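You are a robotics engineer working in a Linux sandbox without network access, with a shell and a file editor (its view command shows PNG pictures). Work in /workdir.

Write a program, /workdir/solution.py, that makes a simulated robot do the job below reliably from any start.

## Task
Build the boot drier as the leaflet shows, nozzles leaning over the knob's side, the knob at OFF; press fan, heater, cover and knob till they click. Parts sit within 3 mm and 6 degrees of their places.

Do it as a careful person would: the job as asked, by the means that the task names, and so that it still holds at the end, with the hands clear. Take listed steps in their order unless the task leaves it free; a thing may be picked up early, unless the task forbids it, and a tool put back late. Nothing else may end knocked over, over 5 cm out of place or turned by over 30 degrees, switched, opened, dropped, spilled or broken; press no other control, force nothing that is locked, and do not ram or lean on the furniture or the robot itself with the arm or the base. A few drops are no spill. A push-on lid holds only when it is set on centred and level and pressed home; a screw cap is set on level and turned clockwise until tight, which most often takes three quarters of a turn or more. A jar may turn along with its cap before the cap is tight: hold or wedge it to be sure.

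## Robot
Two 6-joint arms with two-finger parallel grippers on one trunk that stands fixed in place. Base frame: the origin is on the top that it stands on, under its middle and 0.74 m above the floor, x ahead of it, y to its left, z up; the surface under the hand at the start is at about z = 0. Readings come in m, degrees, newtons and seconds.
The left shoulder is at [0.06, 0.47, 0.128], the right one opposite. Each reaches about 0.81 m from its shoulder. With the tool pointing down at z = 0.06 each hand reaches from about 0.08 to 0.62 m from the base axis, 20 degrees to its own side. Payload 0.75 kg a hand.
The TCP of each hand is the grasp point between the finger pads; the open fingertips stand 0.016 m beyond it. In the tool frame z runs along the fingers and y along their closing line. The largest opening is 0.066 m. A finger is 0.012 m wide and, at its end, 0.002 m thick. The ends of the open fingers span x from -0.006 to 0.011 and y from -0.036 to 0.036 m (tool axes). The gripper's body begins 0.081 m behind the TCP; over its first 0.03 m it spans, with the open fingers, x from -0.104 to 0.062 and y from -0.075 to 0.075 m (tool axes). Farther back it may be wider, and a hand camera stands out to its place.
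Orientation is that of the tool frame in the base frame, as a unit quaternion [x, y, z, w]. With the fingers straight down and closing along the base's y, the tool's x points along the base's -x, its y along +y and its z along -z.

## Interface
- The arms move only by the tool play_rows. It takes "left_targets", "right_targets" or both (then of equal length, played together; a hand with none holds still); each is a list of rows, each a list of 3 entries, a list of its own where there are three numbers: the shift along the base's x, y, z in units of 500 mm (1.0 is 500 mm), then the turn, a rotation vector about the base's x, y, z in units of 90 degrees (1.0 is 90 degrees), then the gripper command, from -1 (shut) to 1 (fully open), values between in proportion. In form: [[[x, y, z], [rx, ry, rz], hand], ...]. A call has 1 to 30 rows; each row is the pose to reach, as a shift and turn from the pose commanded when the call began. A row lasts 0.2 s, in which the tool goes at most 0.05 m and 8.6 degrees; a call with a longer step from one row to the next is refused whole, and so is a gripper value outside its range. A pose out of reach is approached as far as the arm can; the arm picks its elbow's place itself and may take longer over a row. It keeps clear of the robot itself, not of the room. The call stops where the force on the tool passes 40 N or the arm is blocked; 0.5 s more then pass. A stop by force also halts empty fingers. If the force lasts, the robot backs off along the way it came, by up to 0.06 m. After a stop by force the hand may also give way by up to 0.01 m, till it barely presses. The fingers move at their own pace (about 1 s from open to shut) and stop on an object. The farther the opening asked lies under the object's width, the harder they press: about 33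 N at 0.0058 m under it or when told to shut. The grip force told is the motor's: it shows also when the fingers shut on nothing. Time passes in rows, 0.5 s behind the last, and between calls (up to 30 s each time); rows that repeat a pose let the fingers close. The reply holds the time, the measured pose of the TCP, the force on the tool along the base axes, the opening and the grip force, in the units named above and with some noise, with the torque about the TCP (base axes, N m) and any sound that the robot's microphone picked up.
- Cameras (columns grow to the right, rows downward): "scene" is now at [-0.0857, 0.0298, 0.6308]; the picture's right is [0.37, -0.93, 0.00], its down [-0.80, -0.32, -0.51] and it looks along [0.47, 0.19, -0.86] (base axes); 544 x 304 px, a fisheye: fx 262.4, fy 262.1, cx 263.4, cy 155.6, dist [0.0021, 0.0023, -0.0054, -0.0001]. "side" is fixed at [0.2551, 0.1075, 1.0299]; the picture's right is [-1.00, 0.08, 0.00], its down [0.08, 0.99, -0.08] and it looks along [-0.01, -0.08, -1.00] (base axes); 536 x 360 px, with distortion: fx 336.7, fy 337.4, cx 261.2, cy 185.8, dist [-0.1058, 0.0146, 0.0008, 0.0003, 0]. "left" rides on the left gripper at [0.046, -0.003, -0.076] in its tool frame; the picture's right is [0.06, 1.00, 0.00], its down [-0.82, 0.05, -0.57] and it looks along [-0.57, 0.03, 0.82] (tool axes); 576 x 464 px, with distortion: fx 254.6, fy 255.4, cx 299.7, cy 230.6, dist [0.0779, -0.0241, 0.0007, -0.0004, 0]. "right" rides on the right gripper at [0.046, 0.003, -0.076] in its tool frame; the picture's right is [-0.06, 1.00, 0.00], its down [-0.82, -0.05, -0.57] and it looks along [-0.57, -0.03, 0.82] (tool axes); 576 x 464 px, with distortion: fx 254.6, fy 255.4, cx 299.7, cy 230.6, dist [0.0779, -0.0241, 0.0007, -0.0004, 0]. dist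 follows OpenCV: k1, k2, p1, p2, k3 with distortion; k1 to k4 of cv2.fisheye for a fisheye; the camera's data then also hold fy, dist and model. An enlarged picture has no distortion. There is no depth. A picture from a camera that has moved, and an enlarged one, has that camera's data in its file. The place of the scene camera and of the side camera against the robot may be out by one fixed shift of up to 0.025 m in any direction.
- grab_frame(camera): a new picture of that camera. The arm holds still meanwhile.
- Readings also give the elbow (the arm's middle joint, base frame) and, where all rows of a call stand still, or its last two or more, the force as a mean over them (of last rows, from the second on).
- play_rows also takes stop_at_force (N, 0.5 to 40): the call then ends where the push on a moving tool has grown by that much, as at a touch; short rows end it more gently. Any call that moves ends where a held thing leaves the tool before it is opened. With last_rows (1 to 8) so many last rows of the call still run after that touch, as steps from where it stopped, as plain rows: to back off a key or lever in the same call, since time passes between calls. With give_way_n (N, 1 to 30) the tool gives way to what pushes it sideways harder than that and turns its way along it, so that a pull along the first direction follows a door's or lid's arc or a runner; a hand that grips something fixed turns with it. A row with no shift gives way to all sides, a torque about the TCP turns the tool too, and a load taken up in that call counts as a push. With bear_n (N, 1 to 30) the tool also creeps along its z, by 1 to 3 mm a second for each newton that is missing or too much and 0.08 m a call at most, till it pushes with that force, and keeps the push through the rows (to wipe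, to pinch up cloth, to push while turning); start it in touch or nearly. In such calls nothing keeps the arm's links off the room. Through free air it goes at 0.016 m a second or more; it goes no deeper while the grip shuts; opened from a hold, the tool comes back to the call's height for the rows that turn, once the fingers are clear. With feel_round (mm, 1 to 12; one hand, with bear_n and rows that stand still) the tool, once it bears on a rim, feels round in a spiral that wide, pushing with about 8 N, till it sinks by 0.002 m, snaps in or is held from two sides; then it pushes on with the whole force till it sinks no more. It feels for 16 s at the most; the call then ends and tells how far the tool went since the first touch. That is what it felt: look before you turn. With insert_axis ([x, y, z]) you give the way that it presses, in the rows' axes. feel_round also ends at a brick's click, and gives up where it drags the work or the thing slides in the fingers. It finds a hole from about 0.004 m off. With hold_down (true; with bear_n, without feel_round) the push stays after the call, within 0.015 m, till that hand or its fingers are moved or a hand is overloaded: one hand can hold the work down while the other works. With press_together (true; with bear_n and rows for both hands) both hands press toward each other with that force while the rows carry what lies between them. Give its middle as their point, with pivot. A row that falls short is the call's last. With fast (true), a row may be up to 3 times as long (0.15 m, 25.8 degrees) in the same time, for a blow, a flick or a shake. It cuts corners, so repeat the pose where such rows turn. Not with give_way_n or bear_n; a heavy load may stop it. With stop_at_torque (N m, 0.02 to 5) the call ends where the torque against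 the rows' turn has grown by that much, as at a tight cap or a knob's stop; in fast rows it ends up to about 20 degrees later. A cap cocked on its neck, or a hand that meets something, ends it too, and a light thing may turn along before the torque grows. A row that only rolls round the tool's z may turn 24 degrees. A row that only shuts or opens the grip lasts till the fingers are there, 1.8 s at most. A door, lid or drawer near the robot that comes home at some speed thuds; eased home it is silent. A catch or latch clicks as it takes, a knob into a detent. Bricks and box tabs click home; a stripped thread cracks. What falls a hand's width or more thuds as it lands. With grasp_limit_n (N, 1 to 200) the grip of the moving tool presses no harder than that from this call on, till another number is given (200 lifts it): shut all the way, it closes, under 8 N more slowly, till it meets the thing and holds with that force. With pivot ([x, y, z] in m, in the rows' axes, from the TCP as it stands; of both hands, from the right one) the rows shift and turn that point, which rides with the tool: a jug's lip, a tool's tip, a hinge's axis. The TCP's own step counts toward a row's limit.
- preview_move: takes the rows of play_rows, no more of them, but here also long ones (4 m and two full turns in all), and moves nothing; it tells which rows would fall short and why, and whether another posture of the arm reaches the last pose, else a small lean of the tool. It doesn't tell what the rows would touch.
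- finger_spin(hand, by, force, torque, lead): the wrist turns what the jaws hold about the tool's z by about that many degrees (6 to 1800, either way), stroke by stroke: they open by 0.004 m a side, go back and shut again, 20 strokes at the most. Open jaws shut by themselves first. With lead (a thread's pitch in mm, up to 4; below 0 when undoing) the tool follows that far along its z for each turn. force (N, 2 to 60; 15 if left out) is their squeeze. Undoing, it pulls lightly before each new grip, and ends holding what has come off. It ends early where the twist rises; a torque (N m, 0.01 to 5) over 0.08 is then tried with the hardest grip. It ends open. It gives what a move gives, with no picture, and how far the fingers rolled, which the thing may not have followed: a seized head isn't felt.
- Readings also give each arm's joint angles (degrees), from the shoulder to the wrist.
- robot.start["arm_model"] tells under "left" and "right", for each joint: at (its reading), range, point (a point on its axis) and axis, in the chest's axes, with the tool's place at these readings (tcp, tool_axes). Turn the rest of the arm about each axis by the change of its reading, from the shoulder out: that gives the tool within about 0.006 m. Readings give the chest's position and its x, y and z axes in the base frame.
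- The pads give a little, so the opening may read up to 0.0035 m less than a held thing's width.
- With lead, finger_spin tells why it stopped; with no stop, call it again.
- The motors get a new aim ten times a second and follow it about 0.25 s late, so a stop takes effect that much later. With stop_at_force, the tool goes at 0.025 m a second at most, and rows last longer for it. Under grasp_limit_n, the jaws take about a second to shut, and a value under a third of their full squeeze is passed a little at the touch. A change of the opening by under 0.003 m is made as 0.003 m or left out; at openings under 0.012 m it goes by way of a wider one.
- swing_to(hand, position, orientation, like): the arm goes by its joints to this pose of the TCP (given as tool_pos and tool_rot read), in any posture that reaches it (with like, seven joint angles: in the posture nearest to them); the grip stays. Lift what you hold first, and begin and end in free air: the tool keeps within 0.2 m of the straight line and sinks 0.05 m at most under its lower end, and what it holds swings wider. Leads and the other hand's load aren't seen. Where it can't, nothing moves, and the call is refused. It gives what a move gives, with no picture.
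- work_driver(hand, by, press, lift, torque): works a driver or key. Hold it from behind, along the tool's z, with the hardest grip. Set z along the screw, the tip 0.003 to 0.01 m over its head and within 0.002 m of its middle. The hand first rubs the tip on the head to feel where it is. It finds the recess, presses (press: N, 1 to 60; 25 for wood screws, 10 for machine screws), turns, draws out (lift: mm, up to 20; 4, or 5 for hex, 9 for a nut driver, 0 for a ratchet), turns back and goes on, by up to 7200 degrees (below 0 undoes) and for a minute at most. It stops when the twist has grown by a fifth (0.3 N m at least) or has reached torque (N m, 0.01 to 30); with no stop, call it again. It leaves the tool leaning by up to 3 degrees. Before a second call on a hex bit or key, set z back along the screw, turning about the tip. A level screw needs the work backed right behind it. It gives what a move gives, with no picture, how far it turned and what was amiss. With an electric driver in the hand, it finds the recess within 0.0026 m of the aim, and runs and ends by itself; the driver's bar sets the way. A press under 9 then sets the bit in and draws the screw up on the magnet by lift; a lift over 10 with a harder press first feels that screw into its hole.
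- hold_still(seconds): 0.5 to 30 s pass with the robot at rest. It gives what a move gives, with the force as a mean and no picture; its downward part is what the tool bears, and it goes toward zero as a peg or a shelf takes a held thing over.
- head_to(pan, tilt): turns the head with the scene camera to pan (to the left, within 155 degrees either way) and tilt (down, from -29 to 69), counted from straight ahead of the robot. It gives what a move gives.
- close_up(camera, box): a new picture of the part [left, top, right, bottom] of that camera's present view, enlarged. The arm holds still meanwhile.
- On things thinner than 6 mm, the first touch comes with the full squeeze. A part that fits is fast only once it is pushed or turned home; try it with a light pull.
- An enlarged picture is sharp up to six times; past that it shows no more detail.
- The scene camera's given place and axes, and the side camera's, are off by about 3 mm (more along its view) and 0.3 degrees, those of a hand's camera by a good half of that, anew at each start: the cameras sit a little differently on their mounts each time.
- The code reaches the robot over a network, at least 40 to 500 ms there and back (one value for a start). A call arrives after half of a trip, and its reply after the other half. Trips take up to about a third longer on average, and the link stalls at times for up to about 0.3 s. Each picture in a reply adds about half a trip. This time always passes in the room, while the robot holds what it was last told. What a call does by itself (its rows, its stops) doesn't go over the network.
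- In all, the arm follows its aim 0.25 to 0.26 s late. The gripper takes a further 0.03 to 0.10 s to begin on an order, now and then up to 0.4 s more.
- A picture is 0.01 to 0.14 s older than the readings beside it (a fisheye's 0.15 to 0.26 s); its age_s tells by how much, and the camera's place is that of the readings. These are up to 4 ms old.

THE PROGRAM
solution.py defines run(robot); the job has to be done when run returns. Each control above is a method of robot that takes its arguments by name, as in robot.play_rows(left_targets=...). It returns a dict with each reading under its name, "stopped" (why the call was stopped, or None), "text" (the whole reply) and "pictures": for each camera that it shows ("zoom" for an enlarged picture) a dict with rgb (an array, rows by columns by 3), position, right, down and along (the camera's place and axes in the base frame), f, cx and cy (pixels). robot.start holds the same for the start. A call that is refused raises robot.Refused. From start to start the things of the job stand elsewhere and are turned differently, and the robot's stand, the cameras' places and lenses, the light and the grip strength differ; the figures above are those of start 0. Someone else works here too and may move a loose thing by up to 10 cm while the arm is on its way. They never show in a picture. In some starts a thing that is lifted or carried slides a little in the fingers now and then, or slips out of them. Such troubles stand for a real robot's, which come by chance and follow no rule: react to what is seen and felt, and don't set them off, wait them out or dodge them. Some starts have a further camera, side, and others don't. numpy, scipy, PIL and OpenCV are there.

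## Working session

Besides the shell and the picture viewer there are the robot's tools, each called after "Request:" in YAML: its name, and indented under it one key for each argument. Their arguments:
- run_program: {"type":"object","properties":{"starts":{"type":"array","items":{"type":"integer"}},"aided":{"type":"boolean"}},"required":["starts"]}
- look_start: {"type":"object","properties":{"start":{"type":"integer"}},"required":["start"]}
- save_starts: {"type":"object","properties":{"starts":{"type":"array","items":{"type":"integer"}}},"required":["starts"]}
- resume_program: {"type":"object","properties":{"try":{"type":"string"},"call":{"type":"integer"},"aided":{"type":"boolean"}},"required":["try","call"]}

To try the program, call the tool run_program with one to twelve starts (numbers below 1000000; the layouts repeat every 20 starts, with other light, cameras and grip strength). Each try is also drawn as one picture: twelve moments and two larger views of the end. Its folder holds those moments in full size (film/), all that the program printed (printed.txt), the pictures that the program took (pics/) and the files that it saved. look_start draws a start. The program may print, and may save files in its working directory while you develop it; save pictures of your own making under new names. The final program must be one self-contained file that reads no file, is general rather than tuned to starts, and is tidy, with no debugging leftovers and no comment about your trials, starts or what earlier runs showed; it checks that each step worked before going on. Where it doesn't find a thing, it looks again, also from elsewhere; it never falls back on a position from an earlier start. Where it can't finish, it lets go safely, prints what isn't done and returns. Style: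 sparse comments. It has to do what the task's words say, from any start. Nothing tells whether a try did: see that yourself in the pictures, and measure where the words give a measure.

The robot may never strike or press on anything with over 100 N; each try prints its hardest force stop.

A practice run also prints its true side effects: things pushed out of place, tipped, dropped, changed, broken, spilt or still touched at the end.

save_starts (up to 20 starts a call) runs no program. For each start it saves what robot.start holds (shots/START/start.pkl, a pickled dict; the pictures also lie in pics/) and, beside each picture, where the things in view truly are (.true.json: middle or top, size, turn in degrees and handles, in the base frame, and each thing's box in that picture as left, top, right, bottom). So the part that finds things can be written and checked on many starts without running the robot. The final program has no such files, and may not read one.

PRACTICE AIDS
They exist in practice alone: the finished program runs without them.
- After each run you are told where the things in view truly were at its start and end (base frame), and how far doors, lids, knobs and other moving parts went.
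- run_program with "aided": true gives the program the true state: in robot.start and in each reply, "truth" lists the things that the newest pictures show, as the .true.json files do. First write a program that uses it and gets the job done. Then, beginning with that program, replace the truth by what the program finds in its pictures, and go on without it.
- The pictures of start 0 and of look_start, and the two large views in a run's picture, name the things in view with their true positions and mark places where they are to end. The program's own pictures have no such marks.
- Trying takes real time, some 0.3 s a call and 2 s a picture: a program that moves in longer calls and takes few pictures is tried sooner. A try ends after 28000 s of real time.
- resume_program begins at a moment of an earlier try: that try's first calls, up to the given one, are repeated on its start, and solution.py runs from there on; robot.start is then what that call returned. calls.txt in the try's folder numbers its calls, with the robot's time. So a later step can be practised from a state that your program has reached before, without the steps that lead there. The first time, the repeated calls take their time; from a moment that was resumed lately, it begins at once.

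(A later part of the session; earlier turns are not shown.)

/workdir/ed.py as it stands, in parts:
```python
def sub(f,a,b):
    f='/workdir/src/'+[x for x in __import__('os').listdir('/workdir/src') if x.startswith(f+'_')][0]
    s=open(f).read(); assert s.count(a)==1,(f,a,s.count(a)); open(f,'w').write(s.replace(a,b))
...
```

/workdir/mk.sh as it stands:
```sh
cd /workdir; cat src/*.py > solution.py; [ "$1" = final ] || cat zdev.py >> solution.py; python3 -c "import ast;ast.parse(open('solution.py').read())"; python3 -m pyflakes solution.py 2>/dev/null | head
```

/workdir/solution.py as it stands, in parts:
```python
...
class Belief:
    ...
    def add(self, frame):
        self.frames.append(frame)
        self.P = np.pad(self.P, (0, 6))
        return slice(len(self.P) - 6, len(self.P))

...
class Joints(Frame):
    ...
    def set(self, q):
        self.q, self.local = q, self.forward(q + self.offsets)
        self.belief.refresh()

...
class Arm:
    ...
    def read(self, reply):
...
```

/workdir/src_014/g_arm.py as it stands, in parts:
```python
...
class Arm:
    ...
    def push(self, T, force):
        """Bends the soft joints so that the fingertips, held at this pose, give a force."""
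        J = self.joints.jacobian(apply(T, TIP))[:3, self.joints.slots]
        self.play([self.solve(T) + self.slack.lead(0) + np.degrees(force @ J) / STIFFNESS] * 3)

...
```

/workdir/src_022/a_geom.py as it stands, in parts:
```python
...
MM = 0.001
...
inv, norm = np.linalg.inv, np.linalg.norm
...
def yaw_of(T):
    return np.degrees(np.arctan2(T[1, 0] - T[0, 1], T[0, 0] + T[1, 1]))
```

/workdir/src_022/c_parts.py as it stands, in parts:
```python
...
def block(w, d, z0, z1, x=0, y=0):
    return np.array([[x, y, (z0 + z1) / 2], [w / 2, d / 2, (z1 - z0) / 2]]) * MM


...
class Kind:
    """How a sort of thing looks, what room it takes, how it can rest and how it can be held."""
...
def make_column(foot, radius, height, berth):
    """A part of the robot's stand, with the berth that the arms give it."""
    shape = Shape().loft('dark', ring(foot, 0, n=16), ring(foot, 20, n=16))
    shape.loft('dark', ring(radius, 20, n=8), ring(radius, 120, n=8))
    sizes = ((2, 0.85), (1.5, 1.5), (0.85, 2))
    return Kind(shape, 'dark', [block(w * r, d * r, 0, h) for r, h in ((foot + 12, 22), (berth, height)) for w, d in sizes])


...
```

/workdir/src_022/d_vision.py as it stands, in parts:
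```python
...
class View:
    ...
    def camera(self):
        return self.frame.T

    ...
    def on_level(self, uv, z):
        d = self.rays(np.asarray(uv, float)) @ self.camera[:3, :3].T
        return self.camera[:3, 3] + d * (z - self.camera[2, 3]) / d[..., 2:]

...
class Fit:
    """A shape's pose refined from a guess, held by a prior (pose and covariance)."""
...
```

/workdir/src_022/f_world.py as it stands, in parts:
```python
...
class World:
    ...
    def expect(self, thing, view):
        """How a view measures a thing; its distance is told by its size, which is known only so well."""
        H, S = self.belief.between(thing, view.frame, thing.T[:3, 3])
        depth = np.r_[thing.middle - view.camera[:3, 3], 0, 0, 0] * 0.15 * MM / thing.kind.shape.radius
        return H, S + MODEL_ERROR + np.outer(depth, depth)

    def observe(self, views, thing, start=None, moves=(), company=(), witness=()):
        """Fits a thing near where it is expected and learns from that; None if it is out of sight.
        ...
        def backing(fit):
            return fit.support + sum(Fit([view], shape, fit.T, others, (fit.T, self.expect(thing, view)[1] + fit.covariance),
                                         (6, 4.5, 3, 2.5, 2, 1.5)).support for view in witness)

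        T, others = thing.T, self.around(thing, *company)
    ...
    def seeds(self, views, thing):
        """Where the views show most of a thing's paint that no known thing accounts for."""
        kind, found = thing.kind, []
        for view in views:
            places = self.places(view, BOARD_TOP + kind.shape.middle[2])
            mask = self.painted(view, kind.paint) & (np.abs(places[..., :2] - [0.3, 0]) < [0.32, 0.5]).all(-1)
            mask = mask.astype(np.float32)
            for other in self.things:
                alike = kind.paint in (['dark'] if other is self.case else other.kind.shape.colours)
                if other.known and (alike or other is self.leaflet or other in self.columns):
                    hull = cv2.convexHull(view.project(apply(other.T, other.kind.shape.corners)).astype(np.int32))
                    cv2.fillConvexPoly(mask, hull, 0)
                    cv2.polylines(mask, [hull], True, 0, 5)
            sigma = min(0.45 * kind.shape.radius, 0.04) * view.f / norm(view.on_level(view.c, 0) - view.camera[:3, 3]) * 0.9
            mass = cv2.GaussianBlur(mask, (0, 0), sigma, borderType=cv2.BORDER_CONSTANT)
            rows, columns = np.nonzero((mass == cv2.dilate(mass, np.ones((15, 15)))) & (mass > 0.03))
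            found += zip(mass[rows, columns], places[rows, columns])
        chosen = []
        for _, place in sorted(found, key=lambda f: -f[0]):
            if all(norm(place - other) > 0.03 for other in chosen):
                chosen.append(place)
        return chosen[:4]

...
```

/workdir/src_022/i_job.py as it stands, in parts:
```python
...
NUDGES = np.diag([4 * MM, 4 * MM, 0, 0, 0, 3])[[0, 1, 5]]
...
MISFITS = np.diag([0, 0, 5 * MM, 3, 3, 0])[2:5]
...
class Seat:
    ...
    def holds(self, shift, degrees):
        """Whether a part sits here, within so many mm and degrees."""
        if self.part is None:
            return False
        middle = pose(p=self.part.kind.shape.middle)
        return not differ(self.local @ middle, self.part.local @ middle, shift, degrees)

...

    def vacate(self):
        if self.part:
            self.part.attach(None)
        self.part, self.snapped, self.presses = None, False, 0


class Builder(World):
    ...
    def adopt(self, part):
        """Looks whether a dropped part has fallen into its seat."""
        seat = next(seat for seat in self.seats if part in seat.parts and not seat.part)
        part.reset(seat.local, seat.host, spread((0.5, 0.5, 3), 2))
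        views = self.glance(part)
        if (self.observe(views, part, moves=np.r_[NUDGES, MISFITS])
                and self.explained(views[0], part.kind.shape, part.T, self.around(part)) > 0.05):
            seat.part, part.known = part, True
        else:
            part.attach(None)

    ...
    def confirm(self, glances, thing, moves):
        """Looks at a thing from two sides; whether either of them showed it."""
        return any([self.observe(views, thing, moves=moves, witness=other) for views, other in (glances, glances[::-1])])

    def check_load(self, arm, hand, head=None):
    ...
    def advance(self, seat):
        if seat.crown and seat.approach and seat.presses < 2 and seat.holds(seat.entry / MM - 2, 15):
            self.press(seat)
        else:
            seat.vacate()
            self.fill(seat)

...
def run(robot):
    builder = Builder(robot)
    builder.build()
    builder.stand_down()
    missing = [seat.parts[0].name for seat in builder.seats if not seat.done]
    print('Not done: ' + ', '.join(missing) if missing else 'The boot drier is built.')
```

```bash
cd /workdir && cat src/g_arm.py
```

```text
# ---------------------------------------------------------------- the arms

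LINKS = ((2, (0, 0, 0)), (1, (59.5, 0, 300)), (1, (0, 0, 300)), (2, (0, 0, 0)), (1, (0, 0, 0)), (2, (0, 0, 199.7)))
LOWEST, HIGHEST = np.array([[-170, -100, 27, -172, 10, -172], [170, 67.5, 172, 172, 124, 172]])
LEEWAY = np.array([2, 2, 15, 2, 2, 2])
STIFFNESS = np.array([1.0, 6.5, 4.5, 0.65, 2.0, 0.5])  # N m per degree
STILL = np.array([0.025, 0.025, 0.03, 0.07, 0.07, 0.15])
WIDEST = 66 * MM
FINGER = np.array([[-75, -20, 20, 7, 28], [-58, -22, 26, 7, 28], [-47, -29, 29, 6.5, 28],
                   [-36, -24, 21, 5.3, 26], [16, -3.3, 8.7, 0, 2]])  # z, x range, y range from the tip's inner face
FINGER_SHAPE = Shape().loft('black', *[span(a - 1, b + 1, c - 0.5, d + 1, z + 1) for z, a, b, c, d in FINGER]).done()
FOREARM = Shape().loft('black', rect(90, 90, -300), rect(110, 110, 40)).done()
FINGER_POINTS = np.array([(x, y, z) for z in range(16, -72, -4)
                          for a, b, c, d in [[np.interp(z, FINGER[:, 0], column) for column in FINGER.T[1:]]]
                          for x in (a, (a + b) / 2, b) for y in (c, d)]) * MM
HAND = np.array([(x, y, -84, 19) for x in (-7, 7) for y in range(-63, 64, 18)]
                + [(0, 0, z, 35) for z in range(-110, -201, -30)]
                + [(50, 0, -86, 18), (-45, 0, -132, 22), (-75, 0, -122, 31), (-98, 0, -116, 29)]) * MM


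def hand_spheres(opening):
    finger = FINGER_POINTS + [0, opening / 2, 0]
    return np.r_[finger, finger * [1, -1, 1], HAND[:, :3]], np.r_[np.zeros(2 * len(finger)), HAND[:, 3]]


def make_wrist():
    shape = Shape()
    for x0, x1, y, z0, z1 in ((-26, 26, 75, -111, -81), (-38, 38, 38, -240, -111), (-125, -30, 30, -150, -90)):
        shape.loft('black', span(x0, x1, -y, y, z0), span(x0, x1, -y, y, z1))
    shape.loft('black', *[rect(50, 54, z) @ ry(-35).T + [46, 0, -76] for z in (-36, 4)])
    return shape.done()


def make_open_tips():
    shape = Shape()
    for side in (1, -1):
        rings = [span(x0, x1, *sorted((side * (32.95 + y0), side * (32.95 + y1))), z) for x0, x1, y0, y1, z in (
            (-6.9, 13.5, 0, 19.1, -14), (-1.7, 8.3, 0, 1.5, 17.2), (3.2, 3.4, 0.7, 0.8, 17.21))]
        shape.loft('black', *rings, caps=False, soft=True)
    return Kind(shape, 'black', [block(10, 69, -14, 17, 3)])


class Joints(Frame):
    """The end of an arm whose joint readings are each off by an unknown angle."""

    def __init__(self, belief, shoulder):
        self.shoulder, self.q, self.offsets = np.array(shoulder), np.zeros(6), np.zeros(6)
        super().__init__(belief, covariance=np.eye(6) * 2.0 ** 2)

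    def chain(self, q):
        T, frames = pose(p=self.shoulder), []
        for k, (axis, link) in enumerate(LINKS):
            frames.append(T @ pose(spin(axis, q[..., k])))
            T = frames[-1] @ at(*link)
        return frames + [T]

    def forward(self, q):
        return self.chain(q)[-1]

    def inverse(self, T):
        w = T[..., :3, 3] - 0.1997 * T[..., :3, 2] - self.shoulder
        upper, crank = np.hypot(0.0595, 0.3), np.arctan2(0.0595, 0.3)
        bend = np.arccos(np.clip(((w * w).sum(-1) - upper ** 2 - 0.09) / (0.6 * upper), -1, 1))
        rise = np.arctan2(norm(w[..., :2], axis=-1), w[..., 2])
        rise -= np.arctan2(0.3 * np.sin(bend), upper + 0.3 * np.cos(bend))
        swing = np.arctan2(w[..., 1], w[..., 0])
        M = (rz(np.degrees(swing)) @ ry(np.degrees(rise + bend))).swapaxes(-1, -2) @ T[..., :3, :3]
        return np.degrees(np.stack([swing, rise - crank, bend + crank, np.arctan2(M[..., 1, 2], M[..., 0, 2]),
                                    np.arccos(np.clip(M[..., 2, 2], -1, 1)),
                                    np.arctan2(M[..., 2, 1], -M[..., 2, 0])], -1))

    def gravity(self, q):
        """Roughly the torque that the arm's weight puts on each joint."""
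        frames = self.chain(q)
        weights = [(10, 2, frames[2][..., :3, 3]), (10, 3, frames[3][..., :3, 3]),
                   (16, 6, (frames[6] @ at(0, 0, -110))[..., :3, 3])]
        return np.stack([sum(w * np.cross(T[..., :3, axis], T[..., :3, 3] - p)[..., 2] for w, n, p in weights if k < n)
                         for k, (T, (axis, _)) in enumerate(zip(frames, LINKS))], -1)

    def set(self, q):
        self.q, self.local = q, self.forward(q + self.offsets)
        self.belief.refresh()

    def correct(self, d):
        self.offsets = self.offsets + d
        self.set(self.q)

    def jacobian(self, point):
        J = np.zeros((6, len(self.belief.P)))
        for k, T in enumerate(self.chain(self.q + self.offsets)[:6]):
            axis = T[:3, LINKS[k][0]]
            J[:, self.slots.start + k] = np.r_[np.radians(np.cross(axis, point - T[:3, 3])), axis]
        return J


class Slack:
    """How far each joint rests from its command: it sags, and lags the way it last moved, the more under load."""

    def __init__(self, joints):
        self.joints = joints
        self.mean = np.c_[np.zeros(6), [0.14, 0.2, 0.13, 0.12, 0.18, 0.15],
                          [0, -0.08, -0.07, -0.2, -0.12, 0], [0, 0.042, 0.045, 0.1, 0.03, 0]]
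        doubt = np.c_[np.full((6, 2), (0.08, 0.06)), [0, 0.015, 0.02, 0.1, 0.1, 0], [0, 0.008, 0.012, 0.05, 0.03, 0]]
        self.P = doubt[:, :, None] ** 2 * np.eye(4)

    def terms(self, q, way, torque=0):
        load = self.joints.gravity(q)
        return np.stack(np.broadcast_arrays(1, way, load, way * np.abs(load - torque)), -1)

    def command(self, q, way=0, torque=0):
        """What brings the joints to q while they move this way and exert this torque."""
        return q + (self.terms(q, way, torque) * self.mean).sum(-1) + torque / STIFFNESS

    def learn(self, q, way, sent, travel):
        self.P[:, 0, 0] += 0.015 ** 2 + min(0.001 * travel, 0.1) ** 2
        H = self.terms(q, way)
        PH = np.einsum('jab,jb->ja', self.P, H)
        gain = PH / ((H * PH).sum(1) + (0.12 if travel < 25 else 0.2) ** 2)[:, None] * (way != 0)[:, None]
        self.mean += gain * np.clip(sent - self.command(q, way), -0.5, 0.5)[:, None]
        self.P -= gain[:, :, None] * PH[:, None]


class Arm:
    def __init__(self, world, name, side):
        self.robot, self.name, self.side = world.robot, name, side
        self.joints = Joints(world.belief, (0.06, 0.47 * side, 0.128))
        self.slack = Slack(self.joints)
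        self.tool = Frame(world.belief, EYE, self.joints, spread(2, 0.6))
        self.tips, self.wrist = Thing(world.belief, 'fingers', make_open_tips(), EYE, self.tool), make_wrist()
        self.held, self.width, self.opening, self.snaps, self.calibrated = None, 0, WIDEST, 0, False
        self.home = self.joints.inverse(at(220, 470 * side, 280, ry(180)))
        self.read(self.robot.start)
        self.sent, self.lens = self.q, self.robot.start['pictures'][name]
        mount = inv(self.joints.T) @ camera_pose(self.lens)
        self.camera = Frame(world.belief, mount, self.tool, spread((1.3, 1.2, 1.9), 0.25))

    @property
    def q(self):
        return self.joints.q

    @property
    def parked(self):
        return np.abs(self.q - self.home).max() < 8

    @property
    def empty(self):
        return self.gap < self.width - 5.5 * MM

    def slides(self):
        """The ways in which the held part may slide between the pads."""
        turns = np.array([[0, 6, 0], [0, 0, 4]])
        swings = np.radians(np.cross(turns, self.held.local[:3, 3] - PAD))
        return np.r_[np.diag([3 * MM] * 6)[[0, 2]], np.c_[swings, turns]]

    def call(self, control, **arguments):
        try:
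            reply = control(**arguments)
        except self.robot.Refused as refusal:
            raise Trouble(refusal) from refusal
        self.read(reply)
        if reply['stopped']:
            self.sent = self.q
            raise Trouble(reply['stopped'])

    def read(self, reply):
        value = lambda key: reply[f'{self.name}_{key}']
        q = self.joints.inverse(pose(Rotation.from_quat(value('tool_rot')).as_matrix(), value('tool_pos')))
        self.tool.fade(np.exp(-norm(q - self.q) / 60), spread(2, 0.6))
        self.joints.set(q)
        self.gap, self.squeeze, self.angles = value('finger_gap'), value('finger_force'), value('joint angles')
        self.force = np.array(value('ft_force'))
        heard = str(reply.get('heard'))
        self.snaps += heard.count('snap') - heard.count('pop')

    def solve(self, T):
        """The joint readings that put the tool at these true poses."""
        return self.joints.inverse(T @ inv(self.tool.local)) - self.joints.offsets

    def strain(self, q):
        """A cost that grows near the joints' limits and is infinite beyond them."""
        room = np.minimum(q - LOWEST, HIGHEST - q)
        cost = np.exp(-np.maximum(room, 0) / [5, 4, 12, 6, 12, 6]) @ [3, 2, 3.5, 4, 4, 4]
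        return np.where(room.min(-1) > 0, cost, np.inf)

    def body(self, q, opening):
        """Centres and radii of spheres that cover the arm."""
        frames = self.joints.chain(q + self.joints.offsets)
        points, radii = hand_spheres(opening)
        shoulder, elbow, wrist = (frames[k][:3, 3] for k in (1, 2, 3))
        limbs = np.r_[np.linspace(shoulder, elbow, 6)[4:], np.linspace(elbow, wrist, 8)]
        return np.r_[apply(frames[-1] @ self.tool.local, points), limbs], np.r_[radii, np.full(len(limbs), 48 * MM)]

    def pieces(self):
        jaw = pose(p=(0, max(self.gap, self.width if self.held else 0) / 2, 0))
        fingers = [(FINGER_SHAPE, self.tool.T @ T @ jaw) for T in (EYE, at(5.4, 0, 0, rz(180)))]
        return fingers + [(self.wrist, self.tool.T), (FOREARM, self.joints.chain(self.q + self.joints.offsets)[3])]

    def anchor(self):
        """Rows count from the commanded pose, which no reading tells; this sets it to a known one."""
        self.sent = self.slack.command(self.q)
        T = self.joints.forward(self.sent)
        self.call(self.robot.swing_to, hand=self.name, position=T[:3, 3].tolist(), like=list(self.angles),
                  orientation=Rotation.from_matrix(T[:3, :3]).as_quat().tolist())

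    def play(self, commands):
        """Sends joint commands as rows of tool poses, with more rows where a step would be too long."""
        poses = [self.joints.forward(self.sent)]
        for a, b in zip([self.sent, *commands], commands):
            d = delta(poses[-1], self.joints.forward(b))
            count = int(max(norm(d[:3]) / 0.04, norm(d[3:]) / 7.5)) + 1
            poses += list(self.joints.forward(np.linspace(a, b, count + 1)[1:]))
        grip = float(2 * self.opening / WIDEST - 1)
        for first in range(0, len(poses) - 1, 30):
            steps = [delta(poses[first], T) for T in poses[first + 1:first + 31]]
            rows = [[(d[:3] / 0.5).tolist(), (d[3:] / 90).tolist(), grip] for d in steps]
            self.call(self.robot.play_rows, **{self.name + '_targets': rows})
        self.sent = commands[-1]

    def follow(self, path, rest=True, torque=0):
        """Moves through joint readings, led by the slack; to rest, the lead is dropped, lest the joints creep on."""
        path = np.array([self.q, *path])
        ways = np.sign(np.diff(path, axis=0)) * (np.ptp(path, axis=0) > STILL)
        commands = self.slack.command(path, np.r_[ways[:1], ways], torque)
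        self.play([*commands, commands[-1]] + rest * [commands[-1], self.slack.command(path[-1])])
        if rest:
            if differ(self.joints.forward(self.q), self.joints.forward(path[-1]), 15, 5):
                raise Trouble(f"the {self.name} arm doesn't get there")
            self.slack.learn(self.q, ways[-1], commands[-1], norm(self.q - path[0]))

    def glide(self, goal, pace=8 * MM, rest=True, force=(0, 0, 0)):
        """A straight move to a true tool pose, the soft joints bent so that the fingertips give a force."""
        start, d = self.tool.T, delta(self.tool.T, goal)
        count = int(max(norm(d[:3]) / pace, norm(d[3:]) / 2.5) * 1.4) + 1
        shares = np.sin(np.linspace(0, np.pi / 2, count + 1)[1:])
        path = self.solve(np.array([moved(start, d * share) for share in shares]))
        leap = np.abs(np.diff([self.q, *path], axis=0)).max()
        if (path < LOWEST - LEEWAY).any() or (path > HIGHEST + 2).any() or leap > 25:
            raise Trouble('out of reach')
        self.follow(path, rest, np.degrees(force @ self.joints.jacobian(apply(start, TIP))[:3, self.joints.slots]))

    def bear_down(self, goal, up, floor, limit):
        """Goes down the line through a pose by small steps, till the floor, a limit of force or a snap.

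        On a held part that has snapped in the push stays, since easing off could pull it out again."""
        snaps, push = self.snaps, 0
        top = height = (self.tool.T - goal)[:3, 3] @ up
        for _ in range(45):
            aside = (self.tool.T - goal)[:3, 3] - height * up
            play = 1.5 * MM if push or top - height > 5 * MM else 0
            step = aside * min(1, play / (norm(aside) + 1e-9)) + up * (height - (1 if push else 2.5) * MM)
            self.glide(shifted(goal, step), rest=False, force=-up * push)
            gain = height - (self.tool.T - goal)[:3, 3] @ up
            height, load = height - gain, self.force @ up
            if height < floor or self.snaps > snaps or push and load > limit and gain < 0.5 * MM:
                break
            if gain < 1 * MM:
                push = (push or max(load - 3, 1)) + np.clip(limit + 1 - load, 0.1, 3.5)
            elif load < 5:
                push = 0
        if not (self.held and self.snaps > snaps):
            self.play([self.slack.command(self.q)] * 3)
        self.tool.loosen(spread(0.7, 0.25))

    def miss(self, goal):
        """How far the tool, or the foot of its load, is from where a goal puts it; height counts less."""
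        local = self.held.local if self.held else EYE
        d = delta(self.tool.T @ local, goal @ local)
        return norm(d * [1, 1, 0.3, 0.5 * MM, 0.5 * MM, 0.5 * MM])

    def settle(self, goal, within=1 * MM, tries=3):
        for _ in range(tries):
            if self.miss(goal) > within:
                self.glide(goal)

    def swing(self, corners):
        """A free move through joint readings that slows down at its end."""
        path = []
        for a, b in zip([self.q, *corners], corners):
            count = int(np.abs((b - a) / [3, 3, 3.5, 6, 6, 7]).max()) + 1
            shares = np.linspace(0, 1, count + 1)[1:]
            if b is corners[-1]:
                shares = np.r_[shares[:-1], 1 - np.array([0.5, 0.2, 0.07, 0]) / count]
            path += [a + (b - a) * share for share in shares]
        self.follow(path)

    def grip(self, opening):
        self.opening = min(opening, WIDEST)
        self.play([self.sent] * 4)

    def let_go(self, opening):
        """Opens the fingers and eases off any push."""
        self.held.attach(None)
        self.held, self.opening = None, opening
        self.play([*np.linspace(self.sent, self.slack.command(self.q), 4), self.slack.command(self.q)][1:])

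    def rise(self, height, pace=5 * MM, rest=True):
        self.glide(shifted(self.tool.T, UP * height), pace, rest)

    def look(self, point=None, radius=0):
        """A hand-camera picture, once the arm has come to rest: all that it sees, or enlarged round a point."""
        self.call(self.robot.hold_still, seconds=0.5)
        size = np.array(self.lens['rgb'].shape[1::-1])
        centre = half = size / 2
        if point is not None:
            p = apply(inv(self.camera.T), point)
            half = np.clip(self.lens['f'] * radius / p[2], 60, size[1] / 2)
            centre = np.clip(self.lens['f'] * p[:2] / p[2] + [self.lens['cx'], self.lens['cy']], half, size - half)
        box = np.r_[centre - half, centre + half].astype(int).tolist()
        return View(self.robot.close_up(camera=self.name, box=box)['pictures']['zoom'], self.camera)
```

```bash
cd /workdir && cat src/h_plan.py; cat zdev.py
```

```text
# ---------------------------------------------------------------- planning

MARGIN, LIFT = 28 * MM, 45 * MM


def wide_opening(width):
    return min(width + 16 * MM, WIDEST)


def narrow_opening(width):
    return min(width + 9 * MM, WIDEST)


def closeness(clearance):
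    return 5 * np.exp(-clearance / (5 * MM))


class Room:
    """Boxes round things, for the arms to keep clear of."""

    def __init__(self, placed):
        self.into = np.array([inv(T @ pose(p=centre)) for kind, T in placed for centre, _ in kind.blocks])
        self.half = np.concatenate([kind.blocks[:, 1] for kind, _ in placed])

    def distances(self, points, boxes=slice(None)):
        d = np.abs(apply(self.into[boxes], points)) - self.half[boxes, None]
        return norm(np.maximum(d, 0), axis=2) + np.minimum(d.max(2), 0)

    def clearance(self, points, radii):
        floor, sparse = (points[:, 2] - radii).min(), slice(None, None, -7)
        near = np.flatnonzero(self.distances(points[sparse]).min(1) < 0.15)
        return min(floor, (self.distances(points, near) - radii).min(initial=1))


def route(arm, room, goal, space):
    """Joint-space corners from here to the goal that keep the arm and its load clear."""
    load = np.zeros((0, 3)) if arm.held is None else apply(arm.held.local, arm.held.kind.hull)

    def state(q):
        points, radii = arm.body(q, max(arm.gap, arm.opening))
        T = arm.joints.forward(q + arm.joints.offsets) @ arm.tool.local
        points, radii = np.r_[apply(T, load), points], np.r_[np.zeros(len(load)), radii]
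        return room.clearance(points, radii), points

    ends = [state(arm.q), state(goal)]
    if ends[1][0] < space:
        raise NoWay('no room')

    def free(a, b):
        count = int(np.abs((b - a) / [1.5, 1.5, 2, 4, 4, 6]).max()) + 2
        for q in np.linspace(a, b, count)[np.argsort(np.arange(count) % 4, kind='stable')]:
            clearance, points = state(q)
            away = [c - 2 * MM + 0.2 * norm(points - p, axis=1).min() for c, p in ends]
            if clearance < min(MARGIN, *away):
                return False
        return True

    if free(arm.q, goal):
        return [goal]

    def detour(q, size):
        if random.random() < 0.4:
            return q + size * (random.normal(size=6) * [1, 0, 2, 1, 2, 1] + random.random() * np.array([0, -12, 3, 0, 7, 0]))
        T = arm.joints.forward(q)
        away = random.random() * UP - random.random() * T[:3, 2] + 0.3 * random.normal(size=3)
        return arm.joints.inverse(shifted(T, 0.06 * size * away))

    random, exits = np.random.default_rng(0), ([arm.q], [goal])
    for attempt in range(500):
        end = attempt % 2
        own, other = exits[end], exits[1 - end]
        q = np.clip(detour(own[0], 1 + 0.03 * attempt ** 0.9), LOWEST + 2, HIGHEST - 2)
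        if free(own[0], q):
            own.append(q)
            for p in other[:1] + other[:0:-1][:4]:
                if free(p, q):
                    return [c for c in ([p, q] if end else [q, p]) if c is not arm.q and c is not goal] + [goal]
    raise NoWay('no clear way')


class Planner:
    """Chooses arm and grasp for a part, and where to set it down on the way if one grasp won't do.

    For a part in a tight spot the fingers open less and reach less deep."""

    def __init__(self, world, part, seat, holder=None, tight=False):
        self.world, self.part, self.seat, self.kind = world, part, seat, part.kind
        self.others = [(t.kind, t.T) for t in world.things if t.known and t is not part]
        self.room = Room(self.others)
        self.opening = narrow_opening if tight else wide_opening
        grasps = [(T @ at(0, 0, -4 * tight), width) for T, width in self.kind.grasps]
        grasps += [(inv(part.local), holder.width)] if holder else []
        self.grasps = np.array([grasp for grasp, _ in grasps])
        self.choices = [(arm, *grasp) for arm in world.arms for grasp in grasps]
        self.held = holder and (world.arms.index(holder) + 1) * len(grasps) - 1

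    def reach(self, poses, rise, lean):
        """The cost of each choice of arm and grasp at each pose of the part, obstacles aside."""
        tools = poses[:, None] @ self.grasps
        slant = 180 - tilt_of(tools)
        usable = (slant < 100) & ((tools[..., 2, :3] @ HAND[:, :3].T - HAND[:, 3]).min(-1) + tools[..., 2, 3] > 0)
        costs = []
        for arm in self.world.arms:
            low, high = arm.solve(tools[usable]), arm.solve(shifted(tools[usable], UP * rise))
            cost = np.full(usable.shape, np.inf)
            cost[usable] = np.where(np.abs(high - low).max(-1) < 40, arm.strain(low) + arm.strain(high), np.inf) / 2
            costs.append(cost + (slant / lean) ** 2)
        return np.concatenate(costs, 1)

    def cramped(self, rest):
        """The least crowding of each choice, wherever the part rests this way."""
        itself, costs = Room([(self.kind, rest)]), np.zeros(len(self.grasps))
        for k, (_, grasp, width) in enumerate(self.choices[:len(self.kind.grasps)]):
            points, radii = hand_spheres(wide_opening(width))
            points = apply(rest @ grasp, points)
            least = (points[:, 2] - radii).min()
            rising = (itself.distances(points + UP * height) for height in np.arange(0, LIFT, 12 * MM))
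            costs[k] = np.inf if least < 1 * MM or any((d < radii).any() for d in rising) else closeness(least)
        return np.tile(costs, len(self.world.arms))

    def crowding(self, T, k, opening, rise):
        """A cost for how near the arm comes to anything as it rises from the part."""
        arm, grasp, width = self.choices[k]
        itself, least, held = Room([(self.kind, T)]), 1, k == self.held
        for height in (0, rise, *np.arange(10 * MM, rise, 14 * MM)):
            body = arm.body(arm.solve(shifted(T @ grasp, UP * height)), opening(width))
            least = min(least, self.room.clearance(*body))
            if least < 0 if held else least < 1 * MM or (itself.distances(body[0]) - body[1]).min() < 0:
                return np.inf
        return closeness(least)

    def spots(self, rests):
        """Free, flat places to set the part down, in several headings."""
        board, radius = self.world.board, norm(self.kind.shape.corners[:, :2], axis=1).max()
        grid = np.stack(np.meshgrid(np.arange(0.12, 0.47, 0.02), np.arange(-0.42, 0.43, 0.02), 0.03), -1).reshape(-1, 3)
        inset = (np.array([0.135, 0.35]) - np.abs(apply(inv(board.T), grid)[:, :2])).min(1)
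        space = Room([p for p in self.others if p[0] is not board.kind]).distances(grid).min(0) - radius
        worth = np.where((np.abs(inset) > radius + 8 * MM) & (space > 12 * MM), np.minimum(space, 0.09), 0)
        poses, costs = [], []
        while worth.max() > 0 and len(poses) < 26 * 18 * len(rests):
            k = worth.argmax()
            worth[norm(grid - grid[k], axis=1) < 0.065] = 0
            place = np.r_[grid[k, :2], BOARD_TOP * (inset[k] > 0)]
            poses += [pose(rz(a), place) @ rest for a in range(0, 360, 20) for rest in rests]
            pale = self.kind.paint == 'white' and inset[k] < 0
            costs += [4 + 3 * norm(place - self.part.middle) + 2 * np.exp(-space[k] / 0.02) + 2 * pale] * 18 * len(rests)
        return np.array(poses).reshape(-1, 4, 4), np.array(costs)

    def search(self, rests, shunned):
        seats = np.array([self.seat.T @ twin for twin in self.kind.twins])
        spots, fees = self.spots(rests) if rests else (np.zeros((0, 4, 4)), [])
        poses, first_seat = np.concatenate([[self.part.T], spots, seats]), 1 + len(spots)
        cost = np.r_[self.reach(poses[:first_seat], LIFT, 40), self.reach(seats, self.seat.rise, 22)]
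        cost[0] += [3 * shunned.count(k) for k in range(len(self.choices))]
        fees, checked = np.r_[np.inf, fees, np.zeros(len(seats))], set()
        if self.held:
            cost[0], checked = np.where(np.arange(len(self.choices)) == self.held, 0, np.inf), {(0, self.held)}
            cost[first_seat:, self.held] += np.inf if self.seat.jammed else 0
        bare = cost.copy()
        for i, rest in enumerate(rests):
            cost[1 + i:first_seat:len(rests)] += self.cramped(rest)

        def check(legs):
            for place, k in set(legs) - checked:
                opening = narrow_opening if place >= first_seat else wide_opening if place else self.opening
                rise = self.seat.rise if place >= first_seat else LIFT
                cost[place, k] = bare[place, k] + self.crowding(poses[place], k, opening, rise)
                checked.add((place, k))

        if rests:
            check((p, k) for p, k in zip(*np.nonzero(cost < np.inf)) if p == 0 or p >= first_seat)
        for _ in range(3000):
            value, stages = np.where(np.arange(len(poses)) < first_seat, np.inf, 0), []
            for _ in range(4 if rests else 1):
                onward = cost + (value + fees)[:, None]
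                target = onward.argmin(0)
                total = cost + onward[target, np.arange(len(target))]
                stages.insert(0, (total.argmin(1), target))
                value[:first_seat] = total[:first_seat].min(1)
            if value[0] == np.inf:
                return np.inf, None
            here, legs = 0, []
            for choice, target in stages:
                if here < first_seat:
                    legs += [(here, choice[here]), (target[choice[here]], choice[here])]
                    here = legs[-1][0]
            if checked.issuperset(legs):
                place, k = legs[1]
                return value[0], (k, poses[place], place >= first_seat)
            check(legs)
        return np.inf, None

    def shelve(self):
        """The handiest place to set the held part down."""
        spots, fees = self.spots(self.kind.rests)
        costs = self.reach(spots, LIFT, 40)[:, self.held] + fees
        for k in np.argsort(costs)[:np.isfinite(costs).sum()]:
            if self.crowding(spots[k], self.held, wide_opening, LIFT) < np.inf:
                return spots[k]
        raise Trouble('no place for the ' + self.part.name)

    def plan(self, shunned):
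        """The first leg, if any: the index of a choice, the pose to bring the part to, and whether that is its seat."""
        cost, leg = self.search([], shunned)
        if cost > 10:
            leg = self.search(self.kind.rests[:1], shunned)[1] or self.search(self.kind.rests, shunned)[1]
        return leg


# ================================================================ DEV ONLY
import time as _time, traceback as _tb, json as _json
np.set_printoptions(precision=1, suppress=True, linewidth=200)
_U = np.array([1e3, 1e3, 1e3, 1, 1, 1]); _S = dict(calls=0, pics=0, clock=0, t0=_time.time(), f=None, views=[], truth=None)
def L(*a):
    if _S['f'] is None: _S['f'] = open('log.txt', 'w')
    print('%d %.0f' % (_S['calls'], _S['clock']), *a, file=_S['f'], flush=True)
class _Robot:
    def __init__(s, r): s.r, s.start, s.Refused = r, r.start, r.Refused
    def __getattr__(s, n):
        def call(**k):
            rep = getattr(s.r, n)(**k); _S['calls'] += 1; _S['clock'] = rep.get('clock', _S['clock'])
            extra = [l for l in rep['text'].split('\n') if l.split(':')[0] not in rep and 'joints allow' not in l] if n == 'play_rows' else []
            if extra or rep.get('stopped') or rep.get('heard'): L('TEXT', n, extra, rep.get('stopped'), rep.get('heard'))
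            if rep.get('truth'): _S['truth'] = rep['truth']
            return rep
        return call
def _wrap(cls, name, before=None, after=None):
    f = getattr(cls, name)
    def g(s, *a, **k):
        c = before(s, *a, **k) if before else None
        r = f(s, *a, **k)
        if after: after(s, r, c, *a, **k)
        return r
    setattr(cls, name, g)
def _view(s, r, c, pic, frame):
    _S['pics'] += 1; s.n = _S['pics']; s.im = None
    w = _S['w']; fr = w.belief.frames; ix = lambda x: None if x is None else fr.index(x)
    snap = dict(P=w.belief.P.astype(np.float64), frames=[(f.local, ix(f.parent), getattr(f, 'known', None)) for f in fr], balance=w.balance, table=PAINT['table'],
        arms=[(a.q, a.joints.offsets, a.gap, a.width, ix(a.held), None, a.opening) for a in w.arms], seats=[(ix(x.part), x.snapped, x.jammed) for x in w.seats], lens={k: v for k, v in w.lens.items() if k != 'rgb'},
        pic=dict(f=pic['f'], cx=pic['cx'], cy=pic['cy'], jpg=cv2.imencode('.jpg', pic['rgb'], [1, 98, cv2.IMWRITE_JPEG_SAMPLING_FACTOR, 0x111111])[1].tobytes()), frame=ix(frame))
    with open('snaps.bin', 'ab') as f: _pk.dump(_zl.compress(_pk.dumps(snap)), f)
import pickle as _pk, zlib as _zl
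_wrap(Builder, '__init__', lambda s, r: _S.__setitem__('w', s))
_wrap(View, '__init__', after=_view)
_F = []
def _fit(s, r, c, *a, **k):
    if len(a) == 6 and len(a[5]) == 5 and a[5][-1] == 1.5: _S['k'] = len(_F)
    _F.append(s)
_wrap(Fit, '__init__', after=_fit); _wrap(Belief, 'absorb', lambda s, H, b, c, a: _S.__setitem__('cov', a))
def _draw(view, shape, T, others, ok):
    if view.im is None: view.im = cv2.resize(view.rgb[:, :, ::-1], None, fx=1.5, fy=1.5, interpolation=cv2.INTER_CUBIC)
    o = Outline(view, shape, T, others, 300)
    if len(o.points) > 1:
        uv, n = o.project(T); off, rate = o.match(T, 2)
        for p, of, r in zip(uv, off, rate):
            cv2.circle(view.im, tuple(np.round(((p + .5) * 1.5 - .5) * 8).astype(int).tolist()), 8, (0, 0, 255) if not ok else (0, 255, 0) if abs(of) < 1.2 and r > .25 else (255, 0, 255), -1, cv2.LINE_AA, 3)
    cv2.imwrite('v%03d.jpg' % view.n, view.im)
def _obs(s, r, T0, views, t, *a, **k):
    if r is None: return
    f = _F[_S['k']] if not r else next(f for f in _F[::-1] if f.__dict__.get('covariance') is _S['cov'])
    L('   obs v%d' % views[0].n, t.name + '+' * bool(k.get('company')), r, '%.2f' % f.score, f.seen, delta(T0, f.T) * _U, ('JUMP from %.2f' % _F[_S['k']].score) if r and len(k.get('moves', ())) and f is _F[-1] and len(_F) > 7 + _S['k'] else '')
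    if not (r and k.get('company')): _draw(views[0], merge([(x.kind.shape, x.T) for x in (t, *k.get('company', ()))]), EYE, s.around(t, *k.get('company', ())), r)
_wrap(World, 'observe', lambda s, views, t, *a, **k: (_F.clear(), t.T)[1], _obs)
def _gl(s, r, c, goal, *a, **k):
    L('  glide', s.name[0], c * _U, 'err', delta(goal, s.tool.T) * _U, 'F', s.force, '' if k.get('rest', True) else 'push %.0f' % norm(k.get('force', 0)))
_wrap(Arm, 'glide', lambda s, goal, *a, **k: delta(s.tool.T, goal), _gl)
_wrap(Arm, 'swing', after=lambda s, r, c, cs: L('  swing', s.name[0], len(cs), s.q, 'err', s.q - cs[-1]))
_wrap(Arm, 'grip', after=lambda s, r, c, o: L('  grip %.0f -> %.1f' % (o * 1e3, s.gap * 1e3), s.force))
_wrap(Builder, 'pick', lambda s, arm, p, g, w, o: L('PICK', arm.name, p.name, '%.0f' % (w * 1e3), 'lean %.0f' % (180 - tilt_of(p.T @ g)), p.middle * 1e3, 'tilt %.0f' % tilt_of(p.T)),
      lambda s, r, c, arm, p, g, w, o: L(' in hand', arm.held and delta(inv(g), p.local) * _U))
_wrap(Builder, 'set_down', lambda s, arm, p, T: L('SET', p.name, T[:3, 3] * 1e3))
def _rel(arm, seat):
    return min((delta(t, inv(seat.T) @ arm.held.T) * _U for t in arm.held.kind.twins), key=lambda d: norm(d[3:])) if arm.held and arm.held in seat.parts else ''
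_wrap(Builder, 'sight', after=lambda s, r, c, arm, seat, *a: (_S.__setitem__('seat', seat), L(' sight', _rel(arm, seat))))
_wrap(Builder, 'calibrate', after=lambda s, r, c, arm: L('CAL', arm.name, arm.joints.offsets))
_wrap(Builder, 'survey', after=lambda s, r, c: L('SURVEY', [t.name for t in s.things if not t.known]))
_wrap(Trouble, '__init__', lambda s, *a: L('TROUBLE', a))
def _ver(s, r, c, arm, seat):
    p = seat.part; L('SEATED', p.name, 'snap', seat.snapped, 'done', seat.done, delta(seat.local, p.local) * _U)
    _S.setdefault('sum', []).append('%s%s' % (p.name[:3], '' if seat.done else '?'))
_wrap(Builder, 'verify', after=_ver)
_wrap(Builder, 'insert', lambda s, arm, p, seat, T: L('INSERT', p.name, 'lean %.0f' % (180 - tilt_of(seat.T @ T @ inv(p.local)))))
_wrap(Builder, 'press', lambda s, seat: (L('PRESS'), _S.setdefault('sum', []).append('+')))
_wrap(Arm, 'bear_down', lambda s, *a: L(' bear', a[-1]))
_wrap(Builder, 'stand_down', lambda s: [L('END', x.part.name, delta(x.local, x.part.local) * _U) for x in s.seats if x.part])
_run = run
def run(robot):
    try: _run(_Robot(robot))
    except Exception: L(_tb.format_exc()); print(_tb.format_exc()[-500:])
    print(' '.join(_S.get('sum', [])), 'calls', _S['calls'], 'pics', _S['pics'], 'sim %.0f real %.0f' % (_S['clock'], _time.time() - _S['t0']))
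# ---- deliberate drops, aided tries only
def _truth(tag):
    for t in _S['truth'] or []:
        if _S.get('dropped') and _S['dropped'] in t['name']: L('   TRUE', tag, t['name'], {k: v for k, v in t.items() if k not in ('name', 'box', 'size', 'handles')})
_play = Arm.play
def _drop_play(s, commands):
    d = _S.get('drop')
    if d and s.held and s.held is d[0] and s.opening == 0:
        d[1] -= 1
        if d[1] < 0 and (len(commands) > 3):
            _S['drop'] = None; _S['dropped'] = s.held.name
            n = int(_S['rng'].integers(2, len(commands)))
            _play(s, commands[:n]); L('DROP', s.held.name, s.held.middle * 1e3, 'tilt %.0f' % tilt_of(s.held.T))
            _S.setdefault('sum', []).append('D')
            s.opening = min(s.width + 0.012, WIDEST); _play(s, [s.sent] * 4); s.opening = 0; _play(s, [s.sent] * 6)
            raise Trouble('dev drop')
    _play(s, commands)
Arm.play = _drop_play
def _arm_drop(s, arm, p, g, w, o):
    if 'truth' not in s.robot.start: return
    rng = _S.setdefault('rng', np.random.default_rng(int(abs(s.robot.start['left_tool_pos'][0] * 1e4 + s.robot.start['right_tool_pos'][1] * 1e6))))
    seen = _S.setdefault('once', set())
    if p not in seen:
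        seen.add(p); _S['drop'] = [p, int(rng.choice([1, 1, 2, 2, 2, 3]))] if rng.random() < dict(heater=1, cover=1, filter=0.25).get(p.name, 0.4) else None
    _truth('pick')
_wrap(Builder, 'pick', _arm_drop)
_persist = Builder.persist
def _pers(s, done, step, tries=12):
    if 'truth' not in s.robot.start or tries != 12: return _persist(s, done, step, tries)
    if _persist(s, done, step, 6): return True
    _truth('gave up'); L('GAVE UP'); _S.setdefault('sum', []).append('X')
    return False
Builder.persist = _pers
_wrap(Builder, 'hunt', lambda s, p: L("HUNT", p.name), lambda s, r, c, p: L('HUNTED', p.middle * 1e3, 'tilt %.0f' % tilt_of(p.T)))
_wrap(Builder, 'adopt', after=lambda s, r, c, p: L('ADOPT', p.known, p.middle * 1e3, 'tilt %.0f' % tilt_of(p.T)))
```

```bash
cd /workdir && grep -h " END " runs/020_*/log.txt | awk '{$1="";$2="";print}' | python3 -c "
import sys,re,numpy as np,collections
d=collections.defaultdict(list)
for l in sys.stdin:
    n=l.split()[1]; v=[float(x) for x in re.findall(r'-?\d+\.?\d*(?:e-?\d+)?', l[l.index('['):])]; d[n].append(v)
np.set_printoptions(precision=1,suppress=True)
for n,v in d.items(): print(n,len(v),np.abs(v).max(0))
"; awk 'length>120' src/*.py | wc -l; awk '{ if (length>m) m=length } END {print m}' src/*.py; cat ed.py
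```

```text
filter 12 [0.7 0.5 0.8 1.3 1.3 0.2]
fan 12 [0.1 0.1 0.4 0.7 0.5 0.9]
heater 12 [0.5 0.2 0.5 0.6 0.2 0.4]
cover 12 [0.3 0.5 0.7 0.8 0.2 0.3]
tube 24 [0.6 0.8 1.1 0.3 0.5 0.6]
nozzle 24 [0.4 0.5 0.8 0.8 0.5 0.7]
knob 12 [0.3 0.3 1.7 1.7 1.1 1.4]
6
125
def sub(f,a,b):
    f='/workdir/src/'+[x for x in __import__('os').listdir('/workdir/src') if x.startswith(f+'_')][0]
    s=open(f).read(); assert s.count(a)==1,(f,a,s.count(a)); open(f,'w').write(s.replace(a,b))
def between(f,a,b,new):
    f='/workdir/src/'+[x for x in __import__('os').listdir('/workdir/src') if x.startswith(f+'_')][0]
    s=open(f).read(); assert s.count(a)==1,(f,a,s.count(a)); i=s.index(a); j=s.index(b,i+1) if b else len(s); open(f,'w').write(s[:i]+new+s[j:])
```

```bash
cd /workdir && python3 - <<'E'
from ed import *
sub('i','''    def vacate(self):
''','''    @property
    def pressable(self):
        """Whether a part has been started here, turned the right way, and wants only a push."""
        started = self.crown and self.approach and self.holds(self.entry / MM - 2, 15)
        return started and self.presses < 2 and abs(yaw_of(self.part.local)) < 4

    def vacate(self):
''')
sub('i','''        if seat.crown and seat.approach and seat.presses < 2 and seat.holds(seat.entry / MM - 2, 15):
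''','''        if seat.pressable:
''')
sub('i','''        if (self.observe(views, part, moves=np.r_[NUDGES, MISFITS])
                and''','''        if (self.observe(views, part, moves=np.r_[NUDGES, MISFITS]) and (part.local - seat.local)[2, 3] > -3 * MM
                and''')
sub('i','''for seat in builder.seats if not seat.done]''','''for seat in builder.seats if not (seat.done and seat.holds(3, 6))]''')
sub('i','''        return any([self.observe(views, thing, moves=moves, witness=other) for views, other in (glances, glances[::-1])])
''','''        pairs = glances, glances[::-1]
        return any([self.observe(views, thing, moves=moves, witness=other) for views, other in pairs])
''')
sub('c','''    return Kind(shape, 'dark', [block(w * r, d * r, 0, h) for r, h in ((foot + 12, 22), (berth, height)) for w, d in sizes])
''','''    tiers = ((foot + 12, 22), (berth, height))
    return Kind(shape, 'dark', [block(w * r, d * r, 0, h) for r, h in tiers for w, d in sizes])
''')
sub('f','''            return fit.support + sum(Fit([view], shape, fit.T, others, (fit.T, self.expect(thing, view)[1] + fit.covariance),
                                         (6, 4.5, 3, 2.5, 2, 1.5)).support for view in witness)
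''','''            priors = [(fit.T, self.expect(thing, view)[1] + fit.covariance) for view in witness]
            return fit.support + sum(Fit([view], shape, fit.T, others, prior, (6, 4.5, 3, 2.5, 2, 1.5)).support
                                     for view, prior in zip(witness, priors))
''')
sub('f','''            sigma = min(0.45 * kind.shape.radius, 0.04) * view.f / norm(view.on_level(view.c, 0) - view.camera[:3, 3]) * 0.9
''','''            distance = norm(view.on_level(view.c, 0) - view.camera[:3, 3])
            sigma = min(0.405 * kind.shape.radius, 0.036) * view.f / distance
''')
sub('h','''            return q + size * (random.normal(size=6) * [1, 0, 2, 1, 2, 1] + random.random() * np.array([0, -12, 3, 0, 7, 0]))
''','''            scatter = random.normal(size=6) * [1, 0, 2, 1, 2, 1]
            return q + size * (scatter + random.random() * np.array([0, -12, 3, 0, 7, 0]))
''')
E
awk 'length>120 {print FILENAME": "$0}' src/*.py; bash mk.sh; which flake8 pycodestyle pyflakes; python3 -m pyflakes --version
```

```text
src/h_plan.py:             costs += [4 + 3 * norm(place - self.part.middle) + 2 * np.exp(-space[k] / 0.02) + 2 * pale] * 18 * len(rests)which: no flake8 in (/usr/local/sbin:/usr/local/bin:/usr/sbin:/usr/bin:/sbin:/bin)
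which: no pycodestyle in (/usr/local/sbin:/usr/local/bin:/usr/sbin:/usr/bin:/sbin:/bin)
which: no pyflakes in (/usr/local/sbin:/usr/local/bin:/usr/sbin:/usr/bin:/sbin:/bin)
python3.13: No module named pyflakes
```

```bash
cd /workdir && python3 - <<'E'
from ed import *
sub('h','''            costs += [4 + 3 * norm(place - self.part.middle) + 2 * np.exp(-space[k] / 0.02) + 2 * pale] * 18 * len(rests)
''','''            cost = 4 + 3 * norm(place - self.part.middle) + 2 * np.exp(-space[k] / 0.02) + 2 * pale
            costs += [cost] * 18 * len(rests)
''')
E
cat > lint.py <<'E'
import ast,sys,collections,builtins,re
src=open(sys.argv[1]).read(); t=ast.parse(src)
loads=collections.Counter(); attrs_l=collections.Counter(); attrs_s=collections.Counter()
for n in ast.walk(t):
    if isinstance(n,ast.Name) and isinstance(n.ctx,ast.Load): loads[n.id]+=1
    if isinstance(n,ast.Attribute): (attrs_l if isinstance(n.ctx,ast.Load) else attrs_s)[n.attr]+=1
top=set()
for n in t.body:
    if isinstance(n,(ast.FunctionDef,ast.ClassDef)): top.add(n.name)
    elif isinstance(n,(ast.Import,ast.ImportFrom)): top|={(a.asname or a.name) for a in n.names}
    else: top|={m.id for m in ast.walk(n) if isinstance(m,ast.Name) and isinstance(m.ctx,ast.Store)}
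print('unused top',[x for x in top if not loads[x]])
print('unused methods',[f.name for c in t.body if isinstance(c,ast.ClassDef) for f in c.body if isinstance(f,ast.FunctionDef) and not attrs_l[f.name] and not f.name.startswith('__')])
print('attrs never read',[a for a in attrs_s if not attrs_l[a]])
fs=[f for f in t.body if isinstance(f,ast.FunctionDef)]+[f for c in t.body if isinstance(c,ast.ClassDef) for f in c.body if isinstance(f,ast.FunctionDef)]
for f in fs:
    st={m.id for m in ast.walk(f) if isinstance(m,ast.Name) and isinstance(m.ctx,ast.Store)}|{a.arg for m in ast.walk(f) if isinstance(m,ast.arguments) for a in m.args+m.kwonlyargs+[x for x in (m.vararg,m.kwarg) if x]}|{m.name for m in ast.walk(f) if isinstance(m,(ast.FunctionDef,ast.ExceptHandler)) and m is not f and m.name}
    ld={m.id for m in ast.walk(f) if isinstance(m,ast.Name) and isinstance(m.ctx,ast.Load)}
    u=st-ld-{'_','self'}; und=ld-st-top-set(dir(builtins))
    if u or und: print(f.name,'unused',u,'undefined',und)
print('long',[i+1 for i,l in enumerate(src.split('\n')) if len(l)>120], 'lines',src.count('\n'))
E
bash mk.sh final; python3 lint.py solution.py; bash mk.sh
```

```text
unused top ['run']
unused methods []
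attrs never read ['seen']
long [] lines 1916
```

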